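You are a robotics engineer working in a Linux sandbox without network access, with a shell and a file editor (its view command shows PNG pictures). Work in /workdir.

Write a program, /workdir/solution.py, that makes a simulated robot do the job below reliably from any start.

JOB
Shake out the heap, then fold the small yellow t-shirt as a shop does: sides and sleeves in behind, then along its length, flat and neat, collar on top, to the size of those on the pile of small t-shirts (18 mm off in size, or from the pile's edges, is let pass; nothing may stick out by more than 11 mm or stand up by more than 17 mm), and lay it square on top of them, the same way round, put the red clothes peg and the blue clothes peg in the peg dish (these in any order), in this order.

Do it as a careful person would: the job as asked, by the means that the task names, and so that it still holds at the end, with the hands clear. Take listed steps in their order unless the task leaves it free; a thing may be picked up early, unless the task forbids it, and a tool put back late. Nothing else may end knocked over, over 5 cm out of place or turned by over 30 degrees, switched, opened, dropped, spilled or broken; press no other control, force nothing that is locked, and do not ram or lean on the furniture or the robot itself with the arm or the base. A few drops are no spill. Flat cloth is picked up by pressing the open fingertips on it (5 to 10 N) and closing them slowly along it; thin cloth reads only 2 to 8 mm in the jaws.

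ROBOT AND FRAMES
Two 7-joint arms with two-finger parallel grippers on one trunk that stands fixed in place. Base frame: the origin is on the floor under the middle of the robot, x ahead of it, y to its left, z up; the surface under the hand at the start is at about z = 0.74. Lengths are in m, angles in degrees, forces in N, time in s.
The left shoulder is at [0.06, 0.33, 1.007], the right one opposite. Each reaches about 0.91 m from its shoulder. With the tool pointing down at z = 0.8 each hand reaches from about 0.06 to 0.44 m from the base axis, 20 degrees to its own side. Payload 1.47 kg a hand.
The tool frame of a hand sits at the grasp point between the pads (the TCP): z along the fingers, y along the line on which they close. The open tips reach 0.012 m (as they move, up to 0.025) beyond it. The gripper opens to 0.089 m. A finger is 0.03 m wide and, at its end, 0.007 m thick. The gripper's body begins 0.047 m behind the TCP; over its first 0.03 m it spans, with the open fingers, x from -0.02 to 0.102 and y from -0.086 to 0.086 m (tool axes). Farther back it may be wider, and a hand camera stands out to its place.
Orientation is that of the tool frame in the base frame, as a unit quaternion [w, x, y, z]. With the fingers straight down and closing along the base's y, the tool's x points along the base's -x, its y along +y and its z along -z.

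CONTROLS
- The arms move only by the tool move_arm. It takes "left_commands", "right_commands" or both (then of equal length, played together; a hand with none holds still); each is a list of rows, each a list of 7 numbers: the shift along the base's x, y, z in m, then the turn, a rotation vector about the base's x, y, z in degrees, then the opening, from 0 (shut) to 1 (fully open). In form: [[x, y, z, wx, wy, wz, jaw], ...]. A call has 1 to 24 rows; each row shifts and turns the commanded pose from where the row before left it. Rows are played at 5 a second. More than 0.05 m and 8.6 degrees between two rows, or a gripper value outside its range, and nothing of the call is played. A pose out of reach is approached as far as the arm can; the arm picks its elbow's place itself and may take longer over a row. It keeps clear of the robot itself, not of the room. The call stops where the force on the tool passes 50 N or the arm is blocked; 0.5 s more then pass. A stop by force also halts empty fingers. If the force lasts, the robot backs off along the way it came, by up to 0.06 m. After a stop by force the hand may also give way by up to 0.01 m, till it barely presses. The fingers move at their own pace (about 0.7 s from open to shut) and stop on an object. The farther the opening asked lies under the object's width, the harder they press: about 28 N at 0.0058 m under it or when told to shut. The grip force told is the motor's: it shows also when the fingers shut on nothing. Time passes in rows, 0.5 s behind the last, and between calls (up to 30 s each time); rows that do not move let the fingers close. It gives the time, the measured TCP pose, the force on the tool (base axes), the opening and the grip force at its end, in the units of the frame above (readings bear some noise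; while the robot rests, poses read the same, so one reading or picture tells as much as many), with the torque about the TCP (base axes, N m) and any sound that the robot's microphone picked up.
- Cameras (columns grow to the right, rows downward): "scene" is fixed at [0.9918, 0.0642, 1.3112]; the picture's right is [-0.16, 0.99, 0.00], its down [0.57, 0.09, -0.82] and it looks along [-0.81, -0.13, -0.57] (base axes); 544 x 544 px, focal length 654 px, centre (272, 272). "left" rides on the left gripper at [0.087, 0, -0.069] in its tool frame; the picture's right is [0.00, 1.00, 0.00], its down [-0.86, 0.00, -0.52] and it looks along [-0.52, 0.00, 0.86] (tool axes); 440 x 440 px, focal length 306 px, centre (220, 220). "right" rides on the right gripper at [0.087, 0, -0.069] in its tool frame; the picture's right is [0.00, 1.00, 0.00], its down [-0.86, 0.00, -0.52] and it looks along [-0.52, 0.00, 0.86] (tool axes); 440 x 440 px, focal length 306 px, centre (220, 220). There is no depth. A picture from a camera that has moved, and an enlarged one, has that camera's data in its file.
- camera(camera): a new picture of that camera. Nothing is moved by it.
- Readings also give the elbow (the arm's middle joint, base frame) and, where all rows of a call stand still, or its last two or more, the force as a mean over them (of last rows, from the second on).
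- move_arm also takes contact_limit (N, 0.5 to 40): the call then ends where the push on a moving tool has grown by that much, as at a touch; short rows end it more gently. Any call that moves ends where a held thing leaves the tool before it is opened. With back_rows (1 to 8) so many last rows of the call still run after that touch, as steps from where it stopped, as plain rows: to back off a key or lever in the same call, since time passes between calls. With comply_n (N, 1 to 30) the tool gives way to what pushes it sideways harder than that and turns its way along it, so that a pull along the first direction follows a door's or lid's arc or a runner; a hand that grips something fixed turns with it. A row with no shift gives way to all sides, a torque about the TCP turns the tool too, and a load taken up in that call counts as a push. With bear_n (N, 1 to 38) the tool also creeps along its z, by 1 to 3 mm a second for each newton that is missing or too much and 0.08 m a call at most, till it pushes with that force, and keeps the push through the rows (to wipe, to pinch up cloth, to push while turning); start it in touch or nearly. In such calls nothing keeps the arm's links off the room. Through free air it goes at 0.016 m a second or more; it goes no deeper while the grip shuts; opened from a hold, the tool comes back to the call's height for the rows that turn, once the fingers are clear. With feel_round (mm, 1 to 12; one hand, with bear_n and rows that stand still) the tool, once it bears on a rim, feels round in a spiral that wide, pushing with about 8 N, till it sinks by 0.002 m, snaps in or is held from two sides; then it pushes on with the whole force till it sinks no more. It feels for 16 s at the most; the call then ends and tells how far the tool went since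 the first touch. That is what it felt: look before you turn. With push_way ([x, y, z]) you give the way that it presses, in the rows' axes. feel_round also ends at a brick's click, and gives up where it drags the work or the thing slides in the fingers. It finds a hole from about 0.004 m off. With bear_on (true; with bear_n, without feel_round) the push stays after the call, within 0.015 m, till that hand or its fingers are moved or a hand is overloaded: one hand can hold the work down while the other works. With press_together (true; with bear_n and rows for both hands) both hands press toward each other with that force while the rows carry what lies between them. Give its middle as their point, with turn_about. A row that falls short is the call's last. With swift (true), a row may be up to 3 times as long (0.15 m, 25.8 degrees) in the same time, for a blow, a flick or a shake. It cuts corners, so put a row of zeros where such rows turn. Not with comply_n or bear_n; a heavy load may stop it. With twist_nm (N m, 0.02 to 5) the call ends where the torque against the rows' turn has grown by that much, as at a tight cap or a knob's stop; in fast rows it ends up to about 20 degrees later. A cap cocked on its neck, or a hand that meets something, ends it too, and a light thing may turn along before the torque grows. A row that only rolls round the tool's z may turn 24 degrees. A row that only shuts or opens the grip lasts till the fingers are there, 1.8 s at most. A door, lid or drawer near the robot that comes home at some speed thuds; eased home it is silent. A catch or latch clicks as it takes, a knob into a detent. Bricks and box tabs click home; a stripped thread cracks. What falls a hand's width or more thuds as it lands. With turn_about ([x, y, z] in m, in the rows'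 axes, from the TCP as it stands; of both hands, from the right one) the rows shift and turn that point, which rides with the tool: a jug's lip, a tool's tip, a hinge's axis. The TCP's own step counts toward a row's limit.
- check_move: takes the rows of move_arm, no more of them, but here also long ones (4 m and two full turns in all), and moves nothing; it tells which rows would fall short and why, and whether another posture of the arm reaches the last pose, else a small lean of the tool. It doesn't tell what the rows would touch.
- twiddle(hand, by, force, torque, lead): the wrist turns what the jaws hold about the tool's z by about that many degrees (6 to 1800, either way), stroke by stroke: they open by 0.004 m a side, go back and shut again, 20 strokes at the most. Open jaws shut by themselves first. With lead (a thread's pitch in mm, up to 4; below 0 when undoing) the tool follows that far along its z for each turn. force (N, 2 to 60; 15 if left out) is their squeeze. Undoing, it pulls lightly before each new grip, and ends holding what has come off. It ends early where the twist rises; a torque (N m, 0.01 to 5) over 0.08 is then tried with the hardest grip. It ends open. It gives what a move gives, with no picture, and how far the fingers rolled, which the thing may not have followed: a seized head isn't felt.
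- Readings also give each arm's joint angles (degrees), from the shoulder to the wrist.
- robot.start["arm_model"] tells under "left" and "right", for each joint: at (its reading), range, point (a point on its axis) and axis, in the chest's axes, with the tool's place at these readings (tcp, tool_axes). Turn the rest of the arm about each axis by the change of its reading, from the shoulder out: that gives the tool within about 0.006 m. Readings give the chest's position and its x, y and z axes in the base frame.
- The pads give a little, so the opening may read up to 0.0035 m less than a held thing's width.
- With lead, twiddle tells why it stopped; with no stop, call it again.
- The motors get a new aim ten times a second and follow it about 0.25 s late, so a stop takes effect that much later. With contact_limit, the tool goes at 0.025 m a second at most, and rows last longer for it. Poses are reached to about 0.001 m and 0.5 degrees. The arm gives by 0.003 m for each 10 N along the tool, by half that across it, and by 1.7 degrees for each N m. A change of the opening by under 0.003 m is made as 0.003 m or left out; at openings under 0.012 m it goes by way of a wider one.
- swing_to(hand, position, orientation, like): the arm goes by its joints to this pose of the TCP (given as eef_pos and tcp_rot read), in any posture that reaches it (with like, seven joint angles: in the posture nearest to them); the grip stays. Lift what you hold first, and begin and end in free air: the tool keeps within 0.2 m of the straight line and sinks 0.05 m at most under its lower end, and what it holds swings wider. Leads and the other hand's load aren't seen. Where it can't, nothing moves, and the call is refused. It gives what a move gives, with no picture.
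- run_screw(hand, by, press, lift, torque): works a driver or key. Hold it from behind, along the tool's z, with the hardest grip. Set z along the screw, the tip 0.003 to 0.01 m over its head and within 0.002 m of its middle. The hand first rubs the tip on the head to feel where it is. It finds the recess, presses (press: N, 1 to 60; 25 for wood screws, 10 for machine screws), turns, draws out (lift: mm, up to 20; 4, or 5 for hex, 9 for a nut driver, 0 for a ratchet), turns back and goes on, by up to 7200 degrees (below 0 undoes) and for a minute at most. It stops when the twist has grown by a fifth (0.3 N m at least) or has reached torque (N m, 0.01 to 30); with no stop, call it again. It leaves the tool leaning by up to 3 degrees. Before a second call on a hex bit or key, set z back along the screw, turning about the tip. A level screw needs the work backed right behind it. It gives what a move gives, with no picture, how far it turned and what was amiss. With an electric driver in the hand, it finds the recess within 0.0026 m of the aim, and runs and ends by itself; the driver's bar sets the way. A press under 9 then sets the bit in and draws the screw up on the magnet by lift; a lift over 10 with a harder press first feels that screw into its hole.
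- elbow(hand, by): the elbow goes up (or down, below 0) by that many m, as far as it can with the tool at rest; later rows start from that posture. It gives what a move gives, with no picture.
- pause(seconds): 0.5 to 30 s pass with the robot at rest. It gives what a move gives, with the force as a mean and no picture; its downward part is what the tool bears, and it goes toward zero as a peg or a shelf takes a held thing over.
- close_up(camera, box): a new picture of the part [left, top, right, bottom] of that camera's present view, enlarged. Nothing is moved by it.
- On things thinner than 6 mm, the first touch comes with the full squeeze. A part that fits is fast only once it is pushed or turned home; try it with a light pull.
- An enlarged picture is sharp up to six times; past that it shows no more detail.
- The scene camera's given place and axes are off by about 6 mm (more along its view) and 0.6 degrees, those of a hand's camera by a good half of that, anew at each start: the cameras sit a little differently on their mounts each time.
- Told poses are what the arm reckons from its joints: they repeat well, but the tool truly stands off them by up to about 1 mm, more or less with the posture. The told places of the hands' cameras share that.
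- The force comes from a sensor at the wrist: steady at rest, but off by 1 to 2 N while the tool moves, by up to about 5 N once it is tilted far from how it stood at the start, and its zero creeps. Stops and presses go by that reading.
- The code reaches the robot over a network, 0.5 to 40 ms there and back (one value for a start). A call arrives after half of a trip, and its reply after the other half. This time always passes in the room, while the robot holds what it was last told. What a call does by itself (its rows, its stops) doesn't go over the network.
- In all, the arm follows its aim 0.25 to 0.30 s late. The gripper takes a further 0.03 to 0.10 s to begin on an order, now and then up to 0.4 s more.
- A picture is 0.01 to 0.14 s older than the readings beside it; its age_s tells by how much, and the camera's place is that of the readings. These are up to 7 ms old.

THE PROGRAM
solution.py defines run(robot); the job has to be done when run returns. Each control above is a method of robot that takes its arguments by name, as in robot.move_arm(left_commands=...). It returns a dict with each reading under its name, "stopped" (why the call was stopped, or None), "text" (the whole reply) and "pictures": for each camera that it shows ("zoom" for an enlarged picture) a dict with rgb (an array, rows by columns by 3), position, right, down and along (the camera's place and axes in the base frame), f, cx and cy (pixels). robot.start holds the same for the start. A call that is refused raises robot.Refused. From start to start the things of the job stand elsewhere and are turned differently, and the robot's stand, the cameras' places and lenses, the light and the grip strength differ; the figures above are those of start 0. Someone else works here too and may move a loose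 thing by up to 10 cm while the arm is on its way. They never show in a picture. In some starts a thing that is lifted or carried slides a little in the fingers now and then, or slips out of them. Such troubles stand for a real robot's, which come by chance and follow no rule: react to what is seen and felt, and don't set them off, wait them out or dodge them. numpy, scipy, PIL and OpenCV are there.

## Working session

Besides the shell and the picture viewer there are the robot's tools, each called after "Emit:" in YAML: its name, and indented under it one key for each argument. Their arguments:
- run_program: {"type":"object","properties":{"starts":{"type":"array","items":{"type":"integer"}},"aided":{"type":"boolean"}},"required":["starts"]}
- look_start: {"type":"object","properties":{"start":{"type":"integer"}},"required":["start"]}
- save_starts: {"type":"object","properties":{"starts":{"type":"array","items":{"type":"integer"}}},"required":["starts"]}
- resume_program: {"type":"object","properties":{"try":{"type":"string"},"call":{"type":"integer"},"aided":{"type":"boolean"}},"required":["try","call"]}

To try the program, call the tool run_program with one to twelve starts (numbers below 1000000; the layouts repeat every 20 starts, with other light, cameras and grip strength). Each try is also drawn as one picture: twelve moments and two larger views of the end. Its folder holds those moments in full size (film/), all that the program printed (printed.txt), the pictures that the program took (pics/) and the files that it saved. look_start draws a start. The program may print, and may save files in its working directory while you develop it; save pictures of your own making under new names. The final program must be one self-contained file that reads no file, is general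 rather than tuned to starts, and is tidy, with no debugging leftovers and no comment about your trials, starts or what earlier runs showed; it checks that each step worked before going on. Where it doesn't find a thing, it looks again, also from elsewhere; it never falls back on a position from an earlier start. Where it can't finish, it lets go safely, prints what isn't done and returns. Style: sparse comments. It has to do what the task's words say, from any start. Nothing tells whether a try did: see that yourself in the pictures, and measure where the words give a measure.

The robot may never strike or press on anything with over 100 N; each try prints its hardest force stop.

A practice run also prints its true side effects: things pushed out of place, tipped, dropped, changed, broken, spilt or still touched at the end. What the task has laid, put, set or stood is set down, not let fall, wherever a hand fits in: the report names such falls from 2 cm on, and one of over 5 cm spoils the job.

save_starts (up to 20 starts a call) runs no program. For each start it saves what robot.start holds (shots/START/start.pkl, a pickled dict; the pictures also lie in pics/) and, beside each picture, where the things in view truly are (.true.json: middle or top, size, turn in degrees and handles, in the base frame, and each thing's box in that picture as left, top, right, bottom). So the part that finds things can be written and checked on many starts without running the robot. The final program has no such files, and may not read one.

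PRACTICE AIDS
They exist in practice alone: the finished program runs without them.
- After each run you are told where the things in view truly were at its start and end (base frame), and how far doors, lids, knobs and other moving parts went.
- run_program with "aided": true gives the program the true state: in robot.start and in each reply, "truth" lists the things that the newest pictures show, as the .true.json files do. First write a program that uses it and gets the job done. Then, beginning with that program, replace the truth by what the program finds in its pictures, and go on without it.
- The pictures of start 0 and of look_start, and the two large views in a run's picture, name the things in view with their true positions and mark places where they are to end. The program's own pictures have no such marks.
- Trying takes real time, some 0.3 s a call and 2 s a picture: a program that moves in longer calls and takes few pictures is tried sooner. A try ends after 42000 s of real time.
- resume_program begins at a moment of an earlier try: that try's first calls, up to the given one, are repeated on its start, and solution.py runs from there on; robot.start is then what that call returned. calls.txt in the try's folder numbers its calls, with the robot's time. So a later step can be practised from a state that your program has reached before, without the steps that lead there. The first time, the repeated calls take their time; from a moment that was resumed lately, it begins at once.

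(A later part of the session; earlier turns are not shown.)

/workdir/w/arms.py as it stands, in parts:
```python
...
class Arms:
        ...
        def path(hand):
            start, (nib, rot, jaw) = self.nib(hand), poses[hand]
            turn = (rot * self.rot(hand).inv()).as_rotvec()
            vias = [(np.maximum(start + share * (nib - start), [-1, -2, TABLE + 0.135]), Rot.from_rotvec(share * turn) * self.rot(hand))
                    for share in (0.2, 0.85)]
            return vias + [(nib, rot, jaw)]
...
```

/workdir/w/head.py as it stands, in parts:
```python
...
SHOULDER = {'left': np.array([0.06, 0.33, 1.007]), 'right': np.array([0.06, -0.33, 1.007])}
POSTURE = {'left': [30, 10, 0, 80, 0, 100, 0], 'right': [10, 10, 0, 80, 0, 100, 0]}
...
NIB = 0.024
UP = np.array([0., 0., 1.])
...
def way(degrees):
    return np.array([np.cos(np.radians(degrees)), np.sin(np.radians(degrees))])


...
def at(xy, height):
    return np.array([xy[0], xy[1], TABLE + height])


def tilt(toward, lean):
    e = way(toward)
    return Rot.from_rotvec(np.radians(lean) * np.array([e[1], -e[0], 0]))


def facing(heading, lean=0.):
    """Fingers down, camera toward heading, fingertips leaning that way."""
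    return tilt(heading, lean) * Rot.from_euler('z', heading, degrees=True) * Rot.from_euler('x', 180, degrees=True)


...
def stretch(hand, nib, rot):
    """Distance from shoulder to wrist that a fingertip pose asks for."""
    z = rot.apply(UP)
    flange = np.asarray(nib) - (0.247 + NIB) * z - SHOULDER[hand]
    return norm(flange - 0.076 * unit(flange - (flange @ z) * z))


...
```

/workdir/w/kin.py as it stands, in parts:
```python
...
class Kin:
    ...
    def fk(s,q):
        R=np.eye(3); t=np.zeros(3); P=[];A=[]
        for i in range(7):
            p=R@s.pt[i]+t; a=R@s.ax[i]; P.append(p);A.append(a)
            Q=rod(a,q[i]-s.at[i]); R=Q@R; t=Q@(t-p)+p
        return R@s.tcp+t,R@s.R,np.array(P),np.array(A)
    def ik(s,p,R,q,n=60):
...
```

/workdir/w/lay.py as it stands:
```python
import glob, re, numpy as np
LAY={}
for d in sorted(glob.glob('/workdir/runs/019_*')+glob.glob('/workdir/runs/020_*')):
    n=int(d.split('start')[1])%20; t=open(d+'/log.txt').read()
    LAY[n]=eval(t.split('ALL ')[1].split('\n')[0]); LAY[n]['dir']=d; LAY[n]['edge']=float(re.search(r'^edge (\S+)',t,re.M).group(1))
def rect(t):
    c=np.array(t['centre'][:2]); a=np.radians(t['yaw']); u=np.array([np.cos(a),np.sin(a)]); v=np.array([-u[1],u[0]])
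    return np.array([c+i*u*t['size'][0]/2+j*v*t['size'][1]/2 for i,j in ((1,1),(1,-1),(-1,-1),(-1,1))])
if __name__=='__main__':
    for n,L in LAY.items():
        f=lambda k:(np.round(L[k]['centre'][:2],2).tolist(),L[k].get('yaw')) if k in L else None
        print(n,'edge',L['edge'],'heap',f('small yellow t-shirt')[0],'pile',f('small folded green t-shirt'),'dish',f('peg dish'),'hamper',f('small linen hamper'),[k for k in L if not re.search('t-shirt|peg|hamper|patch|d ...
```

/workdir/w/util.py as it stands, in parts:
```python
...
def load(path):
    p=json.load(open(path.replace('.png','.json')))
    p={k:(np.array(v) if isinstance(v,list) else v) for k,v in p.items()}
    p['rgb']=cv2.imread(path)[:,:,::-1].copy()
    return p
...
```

```bash
cd /workdir; cat > w/re.py.txt <<'EOF'
EOF
rm w/re.py.txt; cat > w/stt.py <<'EOF'
import sys,re,glob,numpy as np
for d in sorted(glob.glob('runs/%s_*'%sys.argv[1])):
    L=open(d+'/log.txt').read().split('\n'); out=[]; lo=None; w=[]; t=0
    for l in L:
        m=re.search(r"'lies_open': ([0-9.]+)",l)
        if m: lo=m.group(1)
        m=re.search(r'\[([0-9.]+)s/(\d+)\]',l)
        if m: t=m.group(2)
        if l.startswith('#') and '.pinch ' in l and 'w0.0' in l:
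            ws=[float(x) for x in re.findall(r' w([0-9.]+)',l)]
            if max(ws)<0.02: w=ws
        if 'left the tool' in l: out.append('SLIP')
        if l.startswith('STATE'): out.append(f"{[round(1000*x) for x in w]} {l.split()[1]}({lo},{l.split()[-1][:5]}{' hem' if 'array' in l else ''}{' UP' if 'face_up True' in l else ''})"); w=[]
        if l.startswith('packet'): out.append('P')
        if l.startswith('RESULT'): out.append('R')
    print(d[-3:],t,' '.join(out))
EOF
python3 w/stt.py 022; python3 w/lay.py; cat runs/022_start402/log.txt | head -3 | cut -c1-100; python3 - <<'EOF'
import sys; sys.path.insert(0,'w')
from lay import LAY
for n,L in LAY.items(): print(n,[L[k]['centre'][:2] for k in ('red clothes peg','blue clothes peg') if k in L])
EOF
```

```text
400 10821 [] heap(0.17,0.031) [4] line(0.35,0.065) [3, 3] spread(0.65,0.123 hem) [4, 5] laid(0.88,0.168 hem) P [4] line(0.32,0.061) [4, 4] spread(0.63,0.123 hem) [4, 4] laid(0.83,0.160 hem) [4] line(0.35,0.066) [3, 3] spread(0.32,0.060) [4, 4] again(0.55,0.106 hem) [] heap(0.55,0.106) [4] line(0.32,0.061)
401 11272 [] heap(0.17,0.031) [5] line(0.29,0.053) [5, 3] spread(0.52,0.095) [4, 4] again(0.67,0.125 hem) [4, 5] laid(0.91,0.171 hem) P [7] line(0.29,0.053) [4, 4] spread(0.54,0.100) [3, 2] again(0.72,0.135) [3] line(0.41,0.076) [4, 4] spread(0.59,0.111) [4, 4] again(0.75,0.140 hem)
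402 8081 [] heap(0.17,0.031) [5] line(0.3,0.055) [4, 4] spread(0.69,0.129 hem) [3, 4] laid(0.89,0.167 hem) P P P P P R P P P SLIP
403 9549 [] heap(0.17,0.031) [7] line(0.37,0.068) [4, 3] spread(0.72,0.135 hem) [3, 4] laid(0.9,0.168 hem) P [6] line(0.32,0.060) [6, 4] spread(0.68,0.128 hem) [] heap(0.68,0.128) [6] line(0.32,0.06) [5, 4] spread(0.7,0.132) [4, 4] again(0.7,0.131 hem) [4, 3] laid(0.72,0.136 hem)
405 12117 [] heap(0.17,0.032) [6] line(0.37,0.069) [4, 3] spread(0.6,0.114) [4, 4] again(0.67,0.128 hem) [4, 4] laid(0.89,0.171 hem) P [6] line(0.38,0.070) [4, 4] spread(0.64,0.124 hem) [4, 5] laid(0.84,0.162 hem) P P P P P R SLIP
407 10069 [] heap(0.17,0.032) [6] line(0.31,0.058) [4, 4] spread(0.69,0.132 hem) [4, 4] laid(0.94,0.180 hem) P [6] line(0.32,0.060) [4, 3] spread(0.7,0.134) [2, 4] again(0.66,0.125) [4] line(0.38,0.072) [3, 4] spread(0.57,0.108) [4, 4] again(0.51,0.096) [4] line(0.38,0.072)
408 7983 [] heap(0.17,0.031) [7] line(0.3,0.056) [4, 4] spread(0.67,0.127 hem) [3, 4] laid(0.88,0.169 hem) P P P P P R SLIP
410 12120 [] heap(0.17,0.031) [5] line(0.35,0.065) [4, 4] spread(0.69,0.128) [4, 4] again(0.7,0.131 hem) [4, 4] laid(0.9,0.170 hem) P [5] line(0.31,0.058) [4, 4] spread(0.56,0.107 hem) [4, 4] laid(0.74,0.139 hem) [6, 5] laid(0.75,0.141 hem) [5, 5] laid(0.81,0.153 hem) [5] line(0.38,0.071) [4, 4] spread(0.37,0.069)
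411 10678 [] heap(0.17,0.031) [6] line(0.32,0.058) [7, 4] spread(0.63,0.119) [7, 4] again(0.67,0.127 hem) [4, 3] laid(0.9,0.171 hem) P [6] line(0.26,0.048) [5, 4] spread(0.48,0.090) [9, 3] again(0.56,0.105) [6] line(0.36,0.067) [6, 4] spread(0.54,0.102 hem) [4, 4] laid(0.7,0.131 hem)
413 11547 [] heap(0.17,0.032) [6] line(0.32,0.060) [3, 4] spread(0.63,0.119 hem) [3, 5] laid(0.86,0.166 hem) P [5] line(0.23,0.042) [4, 4] spread(0.72,0.137 hem) [4, 4] laid(0.83,0.160 hem) [3, 4] laid(0.9,0.171 hem) [4] line(0.33,0.061) [4, 4] spread(0.57,0.108) [4, 4] again(0.75,0.143 hem) [3, 4] laid(0.82,0.157 hem)
414 10845 [] heap(0.17,0.031) [4] line(0.34,0.064) [4, 3] spread(0.69,0.129 hem) [4, 4] laid(0.87,0.167 hem) P [5] line(0.37,0.071) [4, 2] spread(0.57,0.106) [3, 4] again(0.4,0.076) [5] line(0.35,0.066) [3, 3] spread(0.51,0.099) [4, 4] again(0.44,0.083) [5] line(0.36,0.067)
417 10546 [] heap(0.17,0.031) [6] line(0.44,0.082) [4, 4] spread(0.64,0.120) [3, 4] again(0.66,0.129 hem) [4, 3] laid(0.91,0.177 hem) [4, 4] laid(0.89,0.169 hem) P [5] line(0.39,0.074) [4, 3] spread(0.66,0.128) [4, 4] again(0.76,0.148) [3] line(0.4,0.076) [4, 4] spread(0.63,0.123)
0 edge 0.258 heap [0.49, -0.2] pile ([0.54, -0.53], -86.0) dish ([0.51, 0.14], -83.0) hamper ([0.76, 0.18], -62.0) []
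1 edge 0.302 heap [0.54, -0.31] pile ([0.54, -0.67], -97.0) dish ([0.53, 0.08], 175.0) hamper ([0.75, 0.12], -59.0) ['catalogue drawer p', 'catalogue drawer k']
2 edge 0.206 heap [0.44, -0.3] pile ([0.42, -0.64], -100.0) dish ([0.47, 0.03], -93.0) hamper ([0.7, 0.08], -84.0) ['catalogue drawer l', 'catalogue drawer p']
3 edge 0.356 heap [0.59, -0.31] pile ([0.61, -0.65], -87.0) dish ([0.62, 0.01], -65.0) hamper None ['catalogue drawer k', 'catalogue drawer p', 'catalogue drawer o']
4 edge 0.362 heap [0.59, -0.26] pile ([0.61, -0.61], -79.0) dish ([0.62, 0.11], -81.0) hamper ([0.85, 0.14], -116.0) []
5 edge 0.402 heap [0.64, -0.31] pile ([0.61, -0.65], -87.0) dish ([0.69, 0.01], 162.0) hamper None ['catalogue drawer k', 'catalogue drawer p', 'catalogue drawer o']
6 edge 0.4 heap [0.64, -0.31] pile ([0.65, -0.67], -82.0) dish ([0.64, 0.06], -107.0) hamper ([0.84, 0.06], -88.0) ['catalogue drawer k', 'catalogue drawer p', 'catalogue drawer o']
7 edge 0.256 heap [0.49, -0.3] pile ([0.52, -0.66], -99.0) dish ([0.53, 0.07], -171.0) hamper ([0.73, 0.12], -103.0) ['catalogue drawer l', 'catalogue drawer p', 'catalogue drawer k']
8 edge 0.256 heap [0.49, -0.26] pile ([0.5, -0.59], -74.0) dish ([0.49, 0.05], -77.0) hamper ([0.73, 0.14], -100.0) []
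9 edge 0.406 heap [0.64, -0.3] pile ([0.61, -0.64], -77.0) dish ([0.64, 0.0], -5.0) hamper None ['catalogue drawer k', 'catalogue drawer p', 'catalogue drawer o']
10 edge 0.304 heap [0.54, -0.21] pile ([0.51, -0.56], -75.0) dish ([0.53, 0.12], -103.0) hamper ([0.76, 0.21], -115.0) []
11 edge 0.402 heap [0.64, -0.31] pile ([0.61, -0.7], -70.0) dish ([0.63, 0.03], -127.0) hamper None ['catalogue drawer k', 'catalogue drawer p', 'catalogue drawer o']
12 edge 0.402 heap [0.64, -0.25] pile ([0.68, -0.61], -70.0) dish ([0.63, 0.05], -71.0) hamper ([0.84, 0.1], -104.0) ['catalogue drawer k', 'catalogue drawer p']
13 edge 0.202 heap [0.44, -0.31] pile ([0.41, -0.66], -85.0) dish ([0.44, 0.04], -105.0) hamper ([0.7, 0.06], -77.0) ['catalogue drawer h', 'catalogue drawer l', 'catalogue drawer p']
14 edge 0.25 heap [0.49, -0.21] pile ([0.47, -0.54], -101.0) dish ([0.46, 0.21], 91.0) hamper ([0.74, 0.19], -117.0) []
15 edge 0.354 heap [0.59, -0.31] pile ([0.62, -0.7], -79.0) dish ([0.57, 0.09], -153.0) hamper ([0.77, 0.09], -89.0) ['catalogue drawer k', 'catalogue drawer p', 'catalogue drawer o']
16 edge 0.406 heap [0.64, -0.3] pile ([0.68, -0.66], -108.0) dish ([0.63, 0.04], -64.0) hamper ([0.86, 0.07], -94.0) ['catalogue drawer k', 'catalogue drawer p', 'catalogue drawer o']
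17 edge 0.204 heap [0.44, -0.2] pile ([0.48, -0.56], -100.0) dish ([0.49, 0.14], -115.0) hamper ([0.7, 0.15], -71.0) []
18 edge 0.308 heap [0.54, -0.3] pile ([0.56, -0.69], -92.0) dish ([0.54, 0.04], -91.0) hamper ([0.8, 0.06], -116.0) ['catalogue drawer h', 'catalogue drawer l', 'catalogue drawer p', 'catalogue drawer k']
19 edge 0.254 heap [0.49, -0.25] pile ([0.46, -0.63], -77.0) dish ([0.5, 0.05], -75.0) hamper ([0.73, 0.11], -118.0) []
   thing red clothes peg [0.264, 0.023, 0.745] -83.0 0
   thing blue clothes peg [0.327, 0.051, 0.745] -86.0 0
   thing peg dish [0.474, 0.031, 0.754] -93.0 0
0 [[0.326, 0.133], [0.399, 0.149]]
1 [[0.386, 0.056], [0.436, 0.038]]
2 [[0.264, 0.023], [0.327, 0.051]]
3 [[0.408, 0.014], [0.489, 0.016]]
4 [[0.426, 0.084], [0.481, 0.094]]
5 [[0.467, 0.004], [0.521, 0.035]]
6 [[0.481, 0.015], [0.537, 0.058]]
7 [[0.327, 0.02], [0.382, 0.03]]
8 [[0.339, 0.095], [0.384, 0.099]]
9 [[0.481, 0.034], [0.536, 0.026]]
10 [[0.36, 0.113], [0.426, 0.128]]
11 [[0.464, 0.012], [0.519, 0.031]]
12 [[0.48, 0.102], [0.53, 0.105]]
13 [[0.258, 0.057], [0.352, 0.038]]
14 [[0.326, 0.117], [0.373, 0.154]]
15 [[0.427, 0.028], [0.481, 0.015]]
16 [[0.485, 0.01], [0.522, 0.041]]
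17 [[0.286, 0.111], [0.32, 0.121]]
18 [[0.382, 0.005], [0.442, 0.036]]
19 [[0.308, 0.094], [0.39, 0.061]]
```

```bash
cd /workdir; grep -B1 -H 'left the tool' runs/*/log.txt | grep -v '^--' | grep -v 'left the tool' | cut -c1-230; echo; for d in runs/022_* runs/021_* runs/020_* runs/019_* runs/018_* runs/017_*; do python3 - $d <<'EOF'
import sys,re,numpy as np
d=sys.argv[1]; seen={}; last=''
try: L=open(d+'/log.txt').read().split('\n')
except: sys.exit()
for l in L:
    if l.startswith('#'): last=l[:70]
    m=re.match(r'   thing (.*) (\[.*\]) (\S+)',l)
    if m:
        p=np.array(eval(m.group(2)))
        if m.group(1) in seen and np.linalg.norm(p-seen[m.group(1)])>0.012 and 'push_pile' not in last and not ('peg' in m.group(1) and 'dish' not in m.group(1) and 'put_peg' in last and p[2]>0.747): print(d[5:],m.group(1),seen[m.group(1)],p,last)
        seen[m.group(1)]=p
EOF
done
```

```text
runs/006_start10/log.txt-#30 [55.9s/2793] up l:[ 0.439 -0.03   0.918] F[ 12.3 -11.5  -0.9] w0.0094 J[-69 -48  94 107  50  74  52] E[0.03 0.11 1.2 ] r:[ 0.538 -0.156  0.916] F[-12.4  11.6   0.2] w0.0043 J[ 15  11   5 112   0  58  5
runs/008_start10/log.txt-travel 0.32
runs/018_start100/log.txt-#64 [117.3s/1378] fold_side.pinch.fake_release.release l:[0.39  0.016 0.839] F[-0.3 -0.5 -0.3] w0.0264 J[-46 -41  91 154 -44 -17  92] r:[0.724 0.073 0.839] F[-0.1  0.1  0.3] w0.0264 J[34 60 -2 53 -6 49 22
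runs/018_start104/log.txt-#89 [167.3s/1542] turn_round.slide.slide r:[ 0.569 -0.237  0.809] F[-0.1  0.   0.4] w0.0889 J[ 69  46 -67 113  51  58  70]
runs/018_start105/log.txt-#89 [169.2s/1586] turn_round.slide.slide r:[ 0.582 -0.241  0.808] F[0.1 0.2 0.1] w0.0884 J[ 42  28 -34 114  22  45  93]
runs/018_start106/log.txt-#103 [200.1s/1783] turn_round.slide.slide r:[ 0.583 -0.249  0.806] F[-0.4  0.2 -0.6] w0.0888 J[ 32  26 -25 114  15  44  93]
runs/018_start106/log.txt-#153 [273.8s/2068] put_peg l:[0.575 0.033 0.806] F[ 0.  -0.2 -0.5] w0.0097 J[ 59  33 -32 110  40  32 -47]
runs/018_start115/log.txt-#91 [162.2s/1606] turn_round.slide.slide r:[ 0.571 -0.276  0.801] F[0.1 0.3 0.3] w0.089 J[ 35  25 -30 118  19  42  86]
runs/018_start116/log.txt-#99 [184.8s/1487] turn_round.slide.slide r:[ 0.577 -0.234  0.806] F[-0.4  0.2 -0.5] w0.0888 J[ 56  34 -49 113  34  48  96]
runs/018_start117/log.txt-#66 [118.1s/1389] fold_side.pinch.fake_release.release l:[ 0.391 -0.012  0.839] F[-0.2 -0.1 -0.2] w0.0269 J[  -9    9   60  143 -103   32  128] r:[0.722 0.044 0.832] F[-0.3 -0.1  0.6] w0.0281 J[34 59 -6 5
runs/018_start118/log.txt-#162 [275.6s/1742] put_peg l:[0.439 0.044 0.806] F[ 0.2  0.2 -0.1] w0.0095 J[ 154  -23 -122  136  -16   24  -44]
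runs/021_start314/log.txt-#54 [95.8s/1177] do_shirt.spread.pinch l:[ 0.361 -0.153  0.793] F[-0.5  0.3  0.3] w0.0 J[ 48  32  12 104  -9  45 -12] r:[ 0.439 -0.463  0.835] F[ 0.   0.3 -0.1] w0.0 J[-21   0   2 142   0  39  57]
runs/022_start402/log.txt-#173 [298.5s/7850] do_pegs.put_peg r:[0.424 0.044 0.806] F[-0.3  0.   0.1] w0.0097 J[ 168  -34 -120  125  -62   37   63]
runs/022_start405/log.txt-#214 [402.3s/11522] do_shirt.shake_out.pinch.release r:[ 0.525 -0.471  0.879] F[ 0.9  0.2 -0.2] w0.026 J[  1   1 -21 138  44  27 -82]
runs/022_start408/log.txt-#141 [253.7s/7604] do_shirt.shake_out.pinch.release r:[ 0.486 -0.477  0.881] F[ 0.2  0.3 -0.5] w0.0263 J[-55   0  45 136 -38  43 100]

022_start402 blue clothes peg [0.327 0.051 0.745] [0.395 0.05  0.745] #177 look right do_pegs.put_peg.find.peek.look
022_start405 peg dish [0.692 0.014 0.754] [0.709 0.016 0.754] #61 look right do_shirt.home.look
022_start408 red clothes peg [0.339 0.095 0.745] [0.333 0.002 0.745] #188 look right do_pegs.put_peg.find.peek.look
022_start414 red clothes peg [0.326 0.117 0.745] [0.331 0.181 0.745] #204 look right do_pegs.put_peg.find.peek.look
021_start300 red patch plug [ 0.719 -0.733  0.747] [ 0.719 -0.767  0.747] #262 look right peek.look
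021_start303 red patch plug [ 0.819 -0.833  0.747] [ 0.819 -0.867  0.747] #167 look right peek.look
021_start306 red patch plug [ 0.869 -0.833  0.747] [ 0.869 -0.867  0.747] #208 look right peek.look
021_start306 white patch plug [ 0.869 -0.894  0.747] [ 0.869 -0.928  0.747] #208 look right peek.look
021_start306 red patch plug [ 0.869 -0.867  0.747] [ 0.869 -0.833  0.747] #210 look right peek.look
021_start307 red patch plug [ 0.719 -0.833  0.747] [ 0.719 -0.867  0.747] #169 look right peek.look
021_start309 red patch plug [ 0.869 -0.833  0.747] [ 0.869 -0.867  0.747] #206 look right peek.look
021_start312 red patch plug [ 0.869 -0.783  0.747] [ 0.869 -0.817  0.747] #229 look right peek.look
021_start312 white patch plug [ 0.869 -0.844  0.747] [ 0.869 -0.878  0.747] #229 look right peek.look
021_start312 red patch plug [ 0.869 -0.817  0.747] [ 0.869 -0.783  0.747] #231 look right peek.look
021_start313 small linen hamper [0.696 0.065 0.785] [0.724 0.076 0.785] #52 look right do_shirt.home.look
021_start316 red patch plug [ 0.869 -0.833  0.747] [ 0.869 -0.867  0.747] #202 look right peek.look
021_start316 white patch plug [ 0.869 -0.894  0.747] [ 0.869 -0.928  0.747] #202 look right peek.look
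021_start317 red patch plug [ 0.669 -0.733  0.747] [ 0.669 -0.767  0.747] #94 look right do_shirt.stack.find_pile.find.peek.look
020_start211 red patch plug [ 0.869 -0.833  0.747] [ 0.869 -0.867  0.747] #15 look right peek.look
020_start212 red patch plug [ 0.869 -0.783  0.747] [ 0.869 -0.817  0.747] #15 look right peek.look
020_start212 white patch plug [ 0.869 -0.844  0.747] [ 0.869 -0.878  0.747] #15 look right peek.look
020_start215 red patch plug [ 0.819 -0.833  0.747] [ 0.819 -0.867  0.747] #15 look right peek.look
020_start215 white patch plug [ 0.819 -0.894  0.747] [ 0.819 -0.928  0.747] #15 look right peek.look
020_start215 red patch plug [ 0.819 -0.867  0.747] [ 0.819 -0.833  0.747] #17 look right peek.look
020_start216 red patch plug [ 0.869 -0.833  0.747] [ 0.869 -0.867  0.747] #15 look right peek.look
020_start216 white patch plug [ 0.869 -0.894  0.747] [ 0.869 -0.928  0.747] #15 look right peek.look
020_start217 red patch plug [ 0.669 -0.733  0.747] [ 0.669 -0.767  0.747] #15 look right peek.look
020_start217 white patch plug [ 0.669 -0.794  0.747] [ 0.669 -0.828  0.747] #15 look right peek.look
020_start218 red patch plug [ 0.769 -0.833  0.747] [ 0.769 -0.867  0.747] #15 look right peek.look
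020_start218 white patch plug [ 0.769 -0.894  0.747] [ 0.769 -0.928  0.747] #15 look right peek.look
020_start218 red patch plug [ 0.769 -0.867  0.747] [ 0.769 -0.833  0.747] #17 look right peek.look
019_start200 red patch plug [ 0.719 -0.733  0.747] [ 0.719 -0.767  0.747] #15 look right peek.look
019_start200 white patch plug [ 0.719 -0.794  0.747] [ 0.719 -0.828  0.747] #15 look right peek.look
019_start201 red patch plug [ 0.769 -0.833  0.747] [ 0.769 -0.867  0.747] #13 look right peek.look
019_start203 red patch plug [ 0.819 -0.833  0.747] [ 0.819 -0.867  0.747] #15 look right peek.look
019_start204 red patch plug [ 0.819 -0.783  0.747] [ 0.819 -0.817  0.747] #15 look right peek.look
019_start204 white patch plug [ 0.819 -0.844  0.747] [ 0.819 -0.878  0.747] #15 look right peek.look
019_start206 red patch plug [ 0.869 -0.833  0.747] [ 0.869 -0.867  0.747] #15 look right peek.look
019_start207 red patch plug [ 0.719 -0.833  0.747] [ 0.719 -0.867  0.747] #13 look right peek.look
019_start207 white patch plug [ 0.719 -0.894  0.747] [ 0.719 -0.928  0.747] #13 look right peek.look
019_start208 red patch plug [ 0.719 -0.783  0.747] [ 0.719 -0.817  0.747] #13 look right peek.look
018_start102 small linen hamper [0.699 0.077 0.785] [0.708 0.089 0.785] #44 look right home.look
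018_start102 small linen hamper [0.708 0.089 0.785] [0.709 0.102 0.785] #66 look right fold_side.home.look
018_start104 small folded green t-shirt [ 0.603 -0.616  0.771] [ 0.554 -0.625  0.771] #109 look right stack.find_pile.find.peek.look
018_start104 small folded blue t-shirt [ 0.608 -0.614  0.75 ] [ 0.567 -0.625  0.75 ] #109 look right stack.find_pile.find.peek.look
018_start104 red patch plug [ 0.819 -0.783  0.747] [ 0.819 -0.817  0.747] #118 look right stack.packet.find.peek.look
018_start104 small folded green t-shirt [ 0.554 -0.625  0.771] [ 0.59  -0.615  0.771] #168 look right peek.look
018_start104 small folded blue t-shirt [ 0.567 -0.625  0.75 ] [ 0.601 -0.615  0.75 ] #168 look right peek.look
018_start104 red patch plug [ 0.819 -0.817  0.747] [ 0.819 -0.783  0.747] #168 look right peek.look
018_start104 red patch plug [ 0.819 -0.783  0.747] [ 0.819 -0.817  0.747] #168 look right peek.look
018_start105 peg dish [0.692 0.014 0.754] [0.699 0.028 0.754] #44 look right home.look
018_start105 peg dish [0.699 0.028 0.754] [0.702 0.04  0.754] #82 look right fold_length.home.look
018_start105 small folded green t-shirt [ 0.602 -0.647  0.771] [ 0.53  -0.646  0.771] #117 look right stack.find_pile.find.peek.look
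018_start105 small folded blue t-shirt [ 0.605 -0.654  0.75 ] [ 0.541 -0.655  0.75 ] #117 look right stack.find_pile.find.peek.look
018_start105 red patch plug [ 0.869 -0.833  0.747] [ 0.869 -0.867  0.747] #126 look right stack.packet.find.peek.look
018_start105 white patch plug [ 0.869 -0.894  0.747] [ 0.869 -0.928  0.747] #126 look right stack.packet.find.peek.look
018_start105 small folded green t-shirt [ 0.53  -0.646  0.771] [ 0.588 -0.639  0.771] #176 look right peek.look
018_start105 small folded blue t-shirt [ 0.541 -0.655  0.75 ] [ 0.599 -0.646  0.75 ] #176 look right peek.look
018_start106 small linen hamper [0.841 0.058 0.785] [0.854 0.076 0.785] #64 look right fold_side.home.look
018_start106 red clothes peg [0.481 0.015 0.745] [0.554 0.013 0.747] #156 look left put_peg.find.peek.look
018_start106 blue clothes peg [0.537 0.058 0.745] [0.48  0.072 0.745] #156 look left put_peg.find.peek.look
018_start106 red patch plug [ 0.869 -0.833  0.747] [ 0.869 -0.867  0.747] #200 look right peek.look
018_start106 white patch plug [ 0.869 -0.928  0.747] [ 0.869 -0.894  0.747] #200 look right peek.look
018_start109 peg dish [0.651 0.006 0.754] [0.674 0.003 0.754] #81 look right fold_length.home.look
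018_start109 small folded green t-shirt [ 0.609 -0.644  0.771] [ 0.544 -0.654  0.771] #108 look right stack.find_pile.find.peek.look
018_start109 small folded blue t-shirt [ 0.611 -0.646  0.75 ] [ 0.558 -0.656  0.75 ] #108 look right stack.find_pile.find.peek.look
018_start109 red patch plug [ 0.869 -0.833  0.747] [ 0.869 -0.867  0.747] #117 look right stack.packet.find.peek.look
018_start109 small folded green t-shirt [ 0.544 -0.654  0.771] [ 0.592 -0.641  0.771] #163 look right peek.look
018_start109 small folded blue t-shirt [ 0.558 -0.656  0.75 ] [ 0.603 -0.643  0.75 ] #163 look right peek.look
018_start113 small linen hamper [0.696 0.065 0.785] [0.708 0.069 0.785] #44 look right home.look
018_start115 peg dish [0.575 0.093 0.754] [0.571 0.077 0.754] #84 look right fold_length.home.look
018_start115 small linen hamper [0.766 0.088 0.785] [0.777 0.097 0.785] #84 look right fold_length.home.look
018_start115 red patch plug [ 0.819 -0.833  0.747] [ 0.819 -0.867  0.747] #104 look right stack.find_pile.find.peek.look
018_start115 red patch plug [ 0.819 -0.867  0.747] [ 0.819 -0.833  0.747] #112 look right stack.find_pile.find.peek.look
018_start115 red patch plug [ 0.819 -0.833  0.747] [ 0.819 -0.867  0.747] #112 look right stack.find_pile.find.peek.look
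018_start115 red patch plug [ 0.819 -0.867  0.747] [ 0.819 -0.833  0.747] #120 look right stack.find_pile.find.peek.look
018_start115 red patch plug [ 0.819 -0.833  0.747] [ 0.819 -0.867  0.747] #120 look right stack.find_pile.find.peek.look
018_start115 red patch plug [ 0.819 -0.867  0.747] [ 0.819 -0.833  0.747] #127 look right stack.find_pile.find.peek.look
018_start115 red patch plug [ 0.819 -0.833  0.747] [ 0.819 -0.867  0.747] #127 look right stack.find_pile.find.peek.look
018_start115 red patch plug [ 0.819 -0.867  0.747] [ 0.819 -0.833  0.747] #129 look right stack.packet.find.peek.look
018_start115 red patch plug [ 0.819 -0.833  0.747] [ 0.819 -0.867  0.747] #174 look right peek.look
018_start115 white patch plug [ 0.819 -0.928  0.747] [ 0.819 -0.894  0.747] #174 look right peek.look
018_start115 white patch plug [ 0.819 -0.894  0.747] [ 0.819 -0.928  0.747] #174 look right peek.look
018_start115 red patch plug [ 0.819 -0.867  0.747] [ 0.819 -0.833  0.747] #176 look right peek.look
018_start116 red patch plug [ 0.869 -0.833  0.747] [ 0.869 -0.867  0.747] #137 look right stack.packet.find.peek.look
018_start116 white patch plug [ 0.869 -0.894  0.747] [ 0.869 -0.928  0.747] #137 look right stack.packet.find.peek.look
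018_start116 red patch plug [ 0.869 -0.867  0.747] [ 0.869 -0.833  0.747] #144 look right stack.packet.find.peek.look
018_start116 red patch plug [ 0.869 -0.833  0.747] [ 0.869 -0.867  0.747] #144 look right stack.packet.find.peek.look
018_start116 white patch plug [ 0.869 -0.928  0.747] [ 0.869 -0.894  0.747] #144 look right stack.packet.find.peek.look
018_start116 white patch plug [ 0.869 -0.894  0.747] [ 0.869 -0.928  0.747] #144 look right stack.packet.find.peek.look
018_start116 red patch plug [ 0.869 -0.867  0.747] [ 0.869 -0.833  0.747] #151 look right stack.packet.find.peek.look
018_start116 red patch plug [ 0.869 -0.833  0.747] [ 0.869 -0.867  0.747] #151 look right stack.packet.find.peek.look
018_start116 white patch plug [ 0.869 -0.928  0.747] [ 0.869 -0.894  0.747] #151 look right stack.packet.find.peek.look
018_start116 white patch plug [ 0.869 -0.894  0.747] [ 0.869 -0.928  0.747] #151 look right stack.packet.find.peek.look
018_start116 red patch plug [ 0.869 -0.867  0.747] [ 0.869 -0.833  0.747] #158 look right stack.packet.find.peek.look
018_start116 red patch plug [ 0.869 -0.833  0.747] [ 0.869 -0.867  0.747] #158 look right stack.packet.find.peek.look
018_start116 white patch plug [ 0.869 -0.928  0.747] [ 0.869 -0.894  0.747] #158 look right stack.packet.find.peek.look
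018_start116 white patch plug [ 0.869 -0.894  0.747] [ 0.869 -0.928  0.747] #158 look right stack.packet.find.peek.look
018_start116 red patch plug [ 0.869 -0.867  0.747] [ 0.869 -0.833  0.747] #165 look right stack.packet.find.peek.look
018_start116 red patch plug [ 0.869 -0.833  0.747] [ 0.869 -0.867  0.747] #165 look right stack.packet.find.peek.look
018_start116 white patch plug [ 0.869 -0.928  0.747] [ 0.869 -0.894  0.747] #165 look right stack.packet.find.peek.look
018_start116 white patch plug [ 0.869 -0.894  0.747] [ 0.869 -0.928  0.747] #165 look right stack.packet.find.peek.look
018_start116 red patch plug [ 0.869 -0.867  0.747] [ 0.869 -0.833  0.747] #172 look right stack.packet.find.peek.look
018_start116 red patch plug [ 0.869 -0.833  0.747] [ 0.869 -0.867  0.747] #172 look right stack.packet.find.peek.look
018_start116 white patch plug [ 0.869 -0.928  0.747] [ 0.869 -0.894  0.747] #172 look right stack.packet.find.peek.look
018_start116 white patch plug [ 0.869 -0.894  0.747] [ 0.869 -0.928  0.747] #172 look right stack.packet.find.peek.look
018_start116 blue clothes peg [0.522 0.041 0.745] [0.54  0.138 0.745] #180 look left put_peg.look
018_start116 red patch plug [ 0.869 -0.867  0.747] [ 0.869 -0.833  0.747] #213 look right peek.look
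018_start116 red patch plug [ 0.869 -0.833  0.747] [ 0.869 -0.867  0.747] #213 look right peek.look
018_start116 white patch plug [ 0.869 -0.928  0.747] [ 0.869 -0.894  0.747] #213 look right peek.look
018_start117 small linen hamper [0.701 0.149 0.785] [0.725 0.159 0.785] #46 look right home.look
018_start117 small linen hamper [0.725 0.159 0.785] [0.755 0.123 0.785] #68 look right fold_side.home.look
018_start118 red patch plug [ 0.769 -0.833  0.747] [ 0.769 -0.867  0.747] #8 look right survey.survey.find_pile.find.peek.look
018_start118 peg dish [0.537 0.042 0.754] [0.549 0.03  0.754] #84 look right fold_length.home.look
018_start118 red patch plug [ 0.769 -0.867  0.747] [ 0.769 -0.833  0.747] #104 look right stack.find_pile.find.peek.look
018_start118 small folded green t-shirt [ 0.56  -0.694  0.771] [ 0.503 -0.69   0.771] #111 look right stack.find_pile.find.peek.look
018_start118 small folded blue t-shirt [ 0.557 -0.704  0.75 ] [ 0.511 -0.703  0.75 ] #111 look right stack.find_pile.find.peek.look
018_start118 red patch plug [ 0.769 -0.833  0.747] [ 0.769 -0.867  0.747] #120 look right stack.packet.find.peek.look
018_start118 white patch plug [ 0.769 -0.894  0.747] [ 0.769 -0.928  0.747] #120 look right stack.packet.find.peek.look
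018_start118 blue clothes peg [0.442 0.036 0.745] [0.419 0.031 0.745] #165 look left put_peg.find.peek.look
018_start118 small folded green t-shirt [ 0.503 -0.69   0.771] [ 0.549 -0.687  0.771] #182 look right peek.look
018_start118 small folded blue t-shirt [ 0.511 -0.703  0.75 ] [ 0.555 -0.698  0.75 ] #182 look right peek.look
018_start118 red patch plug [ 0.769 -0.867  0.747] [ 0.769 -0.833  0.747] #182 look right peek.look
018_start118 red patch plug [ 0.769 -0.833  0.747] [ 0.769 -0.867  0.747] #182 look right peek.look
018_start118 white patch plug [ 0.769 -0.928  0.747] [ 0.769 -0.894  0.747] #182 look right peek.look
018_start118 white patch plug [ 0.769 -0.894  0.747] [ 0.769 -0.928  0.747] #182 look right peek.look
```

```bash
cd /workdir; cat > /tmp/r.py <<'EOF'
import numpy as np
exec(open('/workdir/w/head.py').read())
for z in (0.0,0.025,0.057,0.1,0.28):
    row=[]
    for lean in (0,15,22,30,38,45,52,60,70):
        s=0.5
        while stretch('left',at(SHOULDER['left'][:2]+s*way(-58),z),facing(-58,lean))<0.622: s+=0.002
        row.append(round(s,3))
    print(z,row)
EOF
python3 /tmp/r.py; grep -h 'stretched' -B1 runs/022_*/log.txt runs/021_*/log.txt | grep -v '^--' | cut -c1-250 | head -20; grep -h 'berth' runs/021_*/log.txt runs/022_*/log.txt
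```

```text
0.0 [0.698, 0.766, 0.794, 0.82, 0.842, 0.854, 0.862, 0.864, 0.854]
0.025 [0.698, 0.766, 0.794, 0.822, 0.846, 0.86, 0.868, 0.872, 0.864]
0.057 [0.696, 0.766, 0.794, 0.824, 0.848, 0.864, 0.874, 0.88, 0.874]
0.1 [0.69, 0.762, 0.792, 0.824, 0.85, 0.868, 0.88, 0.888, 0.886]
0.28 [0.63, 0.712, 0.748, 0.788, 0.824, 0.85, 0.872, 0.89, 0.902]
#74 [139.0s/4558] do_shirt.fold_length.lay_over.carry l:[ 0.682 -0.289  0.781] F[-0.5 -0.9 -4. ] w0.0032 J[ 41  96  14  21 -30   5 133] r:[ 0.636 -0.432  0.788] F[0.3 0.1 0.5] w0.004 J[116 -83 -92  94 -83  88 136]
     > left hand out of reach, approached as far as the arm can: row 18 (row 18: the arm is stretched; short by 0.007 m and 1.0 degrees)
#75 [140.3s/4629] do_shirt.fold_length.lay_over.release l:[ 0.684 -0.289  0.785] F[-0.6 -0.8 -4. ] w0.0259 J[ 44  95   2  21  -3   5 119] r:[ 0.646 -0.435  0.794] F[0.1 0.  0.4] w0.0259 J[118 -83 -92  90 -83  89 135]
     > left hand out of reach, approached as far as the arm can: row 3 (row 3: the arm is stretched; short by 0.008 m and 0.0 degrees)
#247 [421.0s/2463] do_pegs.park.travel l:[0.607 0.28  1.204] F[-1.3  0.3  0.1] w0.0888 J[  0  41  29  16 -23 124  10]
     > left hand out of reach, approached as far as the arm can: row 3 (row 3: the arm is stretched; short by 0.013 m and 0.0 degrees)
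#248 [422.0s/2468] do_pegs.park.travel l:[0.607 0.281 1.204] F[-0.8  0.5 -0.2] w0.0888 J[ -1  39  30  20 -22 122  10]
     > left hand out of reach, approached as far as the arm can: row 1 (row 1: the arm is stretched; short by 0.008 m and 0.0 degrees)
#249 [423.2s/2472] let_go.fake_release.release l:[0.605 0.28  1.206] F[-0.1  0.2 -0.3] w0.0263 J[ -2  39  30  21 -22 122  10]
     > left hand out of reach, approached as far as the arm can: row 3 (row 3: the arm is stretched; short by 0.005 m and 0.0 degrees)
#251 [425.6s/2480] let_go.travel l:[0.605 0.28  1.206] F[-0.8 -0.2 -0.2] w0.0263 J[ -3  36  29  25 -20 121  11] r:[ 0.464 -0.484  1.181] F[ 0.2 -0.1 -0.3] w0.0266 J[  3 -33 -22 121  -2  59 -18]
     > left hand out of reach, approached as far as the arm can: row 1 (row 1: the arm is stretched; short by 0.009 m and 0.0 degrees)
#252 [426.5s/2484] let_go.travel l:[0.604 0.281 1.207] F[-0.5  0.2  0.2] w0.0888 J[ -2  36  24  25 -16 120  10]
     > left hand out of reach, approached as far as the arm can: row 1 (row 1: the arm is stretched; short by 0.009 m and 0.0 degrees)
#254 [429.4s/2497] park.travel l:[0.604 0.281 1.207] F[-0.6  0.1 -0.2] w0.0888 J[ -2  36  24  24 -16 121  10]
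     > left hand out of reach, approached as far as the arm can: row 1 (row 1: the arm is stretched; short by 0.008 m and 0.0 degrees)
#255 [430.3s/2501] park.travel l:[0.605 0.283 1.208] F[-0.7 -0.1 -0.7] w0.0888 J[ -2  36  24  24 -16 121  10]
     > left hand out of reach, approached as far as the arm can: row 1 (row 1: the arm is stretched; short by 0.009 m and 0.0 degrees)
#256 [431.5s/2507] let_go.fake_release.release l:[0.602 0.283 1.21 ] F[-0.5  0.1 -0.2] w0.0266 J[ -1  38  23  21 -17 122   9]
     > left hand out of reach, approached as far as the arm can: row 3 (row 3: the arm is stretched; short by 0.005 m and 0.0 degrees)
berth [ 0.414 -0.49 ] [ 0.555 -0.16 ] 10
berth [ 0.381 -0.5  ] [ 0.48 -0.23] 10
berth [ 0.475 -0.46 ] [ 0.55 -0.19] 15
berth [ 0.519 -0.43 ] [ 0.564 -0.18 ] 15
berth [ 0.523 -0.43 ] [ 0.568 -0.17 ] 15
berth [ 0.393 -0.5  ] [ 0.51 -0.22] 10
berth [ 0.523 -0.43 ] [ 0.568 -0.19 ] 15
berth [ 0.534 -0.43 ] [ 0.579 -0.16 ] 20
berth [ 0.381 -0.5  ] [ 0.51 -0.22] 10
berth [ 0.42 -0.49] [ 0.54 -0.19] 10
berth [ 0.517 -0.43 ] [ 0.577 -0.16 ] 15
berth [ 0.413 -0.49 ] [ 0.54 -0.19] 10
berth [ 0.411 -0.5  ] 10 [ 0.5  -0.24] 10 0.0053
berth [ 0.519 -0.44 ] 15 [ 0.564 -0.19 ] 10 0.0234
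berth [ 0.461 -0.47 ] 15 [ 0.54 -0.2 ] 10 0.0061
```

```bash
cd /workdir; cat > /tmp/r.py <<'EOF'
import numpy as np, pickle, sys
sys.path.insert(0,'/workdir/w')
from kin import Kin
exec(open('/workdir/w/head.py').read())
np.set_printoptions(precision=0,suppress=True,linewidth=200)
st=pickle.load(open('/workdir/shots/0/start.pkl','rb'))
print(np.array(st['arm_model']['right']['range']))
for hand,y,lean in (('right',-0.27,-5),('left',-0.13,22)):
  k=Kin(st['arm_model'][hand])
  for x in (0.38,0.44,0.5,0.56):
    for z in (0.02,0.09):
      out=[]
      for roll in (0,15,22,30):
        q=np.radians(POSTURE[hand]).astype(float)
        p0,R0,_,_=k.fk(q)
        R1=tilt(10,roll)*facing(-80,lean); p1=at([x,y],z)-NIB*R1.apply(UP)
        rv=(R1*Rot.from_matrix(R0).inv()).as_rotvec()
        for s in np.linspace(0,1,30):
            q,e=k.ik(p0+s*(p1-p0),(Rot.from_rotvec(s*rv)*Rot.from_matrix(R0)).as_matrix(),q)
        out.append(np.degrees(q))
      print(hand,x,z,*out)
EOF
python3 /tmp/r.py
```

```text
[[-175.  175.]
 [-116.  118.]
 [-175.  175.]
 [  -3.  181.]
 [-175.  175.]
 [ -95.  178.]
 [-175.  175.]]
right 0.38 0.02 [  7.  -5.   2. 158.  11.  27.  79.] [ 17.  -9.  -1. 169.  38.   5.  58.] [ 79. -14. -58. 171.  59. -12.  38.] [ 99. -25. -86. 179.  35. -34.  50.]
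right 0.38 0.09 [  5. -17.   3. 155.   9.  43.  81.] [  3. -28.   7. 169.  20.  25.  73.] [  6. -32.   7. 175.  28.  16.  67.] [ 16. -33.   3. 180.  41.   3.  57.]
right 0.44 0.02 [  9.   5.  -2. 146.  11.  29.  78.] [ 11.   1.   2. 158.  36.   7.  57.] [ 19.   3.   0. 155.  86.   1.  13.] [ 27.   4. -12. 150. 138.   5. -43.]
right 0.44 0.09 [  7.  -6.  -1. 144.   7.  42.  81.] [  5. -14.   4. 158.  17.  22.  72.] [  7. -16.   4. 163.  28.  12.  64.] [ 27. -16. -10. 167.  52.  -2.  43.]
right 0.5 0.02 [ 11.  14.  -5. 134.  11.  33.  77.] [  9.   9.   0. 147.  29.  10.  61.] [  5.  10.  10. 147.  64.   2.  30.] [ 16.  12.  -2. 140. 123.   4. -30.]
right 0.5 0.09 [ 10.   5.  -4. 131.   8.  44.  80.] [  7.  -3.  -0. 146.  15.  23.  72.] [  8.  -5.   1. 152.  27.  12.  63.] [ 20.  -4.  -4. 153.  65.   2.  30.]
right 0.56 0.02 [ 13.  23.  -8. 120.  13.  38.  75.] [ 10.  17.  -3. 134.  26.  15.  63.] [  5.  17.   6. 138.  45.   5.  45.] [  2.  19.  12. 131. 106.   0. -15.]
right 0.56 0.09 [ 12.  15.  -7. 118.   9.  48.  78.] [ 10.   7.  -4. 134.  16.  25.  72.] [  9.   5.  -2. 140.  25.  15.  63.] [  9.   5.   3. 142.  57.   4.  35.]
left 0.38 0.02 [ 36.  25.  19. 127.  15.  10. -43.] [ 58.  24.  -7. 131. -34.  -1.   4.] [ 66.  25. -16. 125. -75.   1.  44.] [ 56.  24.  -2. 124. -98.  15.  63.]
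left 0.38 0.09 [ 38.  15.  15. 126.  17.  20. -43.] [ 47.  13.   7. 132. -25.   9.  -6.] [ 50.  14.   3. 130. -54.  11.  20.] [ 49.  14.   6. 129. -78.  17.  41.]
left 0.44 0.02 [ 32.  30.  17. 118.  14.  15. -47.] [ 47.  28.   1. 124. -22.   1. -14.] [ 62.  30. -17. 123. -49.  -3.  15.] [ 62.  30. -15. 117. -93.   6.  57.]
left 0.44 0.09 [ 34.  21.  15. 117.  16.  25. -46.] [ 42.  19.   8. 125. -16.  11. -20.] [ 49.  19.  -1. 125. -41.   8.   3.] [ 51.  19.  -3. 123. -72.  12.  31.]
left 0.5 0.02 [ 29.  36.  16. 107.  12.  21. -50.] [ 39.  34.   6. 115. -15.   5. -25.] [ 50.  34.  -8. 116. -34.  -0.  -5.] [ 67.  38. -28. 113. -68.  -5.  33.]
left 0.5 0.09 [ 30.  28.  14. 106.  14.  30. -49.] [ 37.  25.   9. 115. -10.  14. -30.] [ 44.  24.   1. 118. -29.   9. -12.] [ 52.  25.  -9. 117. -59.   7.  16.]
left 0.56 0.02 [ 27.  44.  15.  94.  10.  28. -52.] [ 33.  40.   9. 104. -11.  10. -34.] [ 41.  39.  -1. 107. -25.   3. -19.] [ 55.  41. -18. 107. -47.  -3.   6.]
left 0.56 0.09 [ 28.  36.  14.  93.  11.  36. -50.] [ 33.  32.  10. 104.  -7.  18. -37.] [ 38.  31.   4. 108. -21.  12. -24.] [ 47.  31.  -7. 109. -43.   6.  -2.]
```

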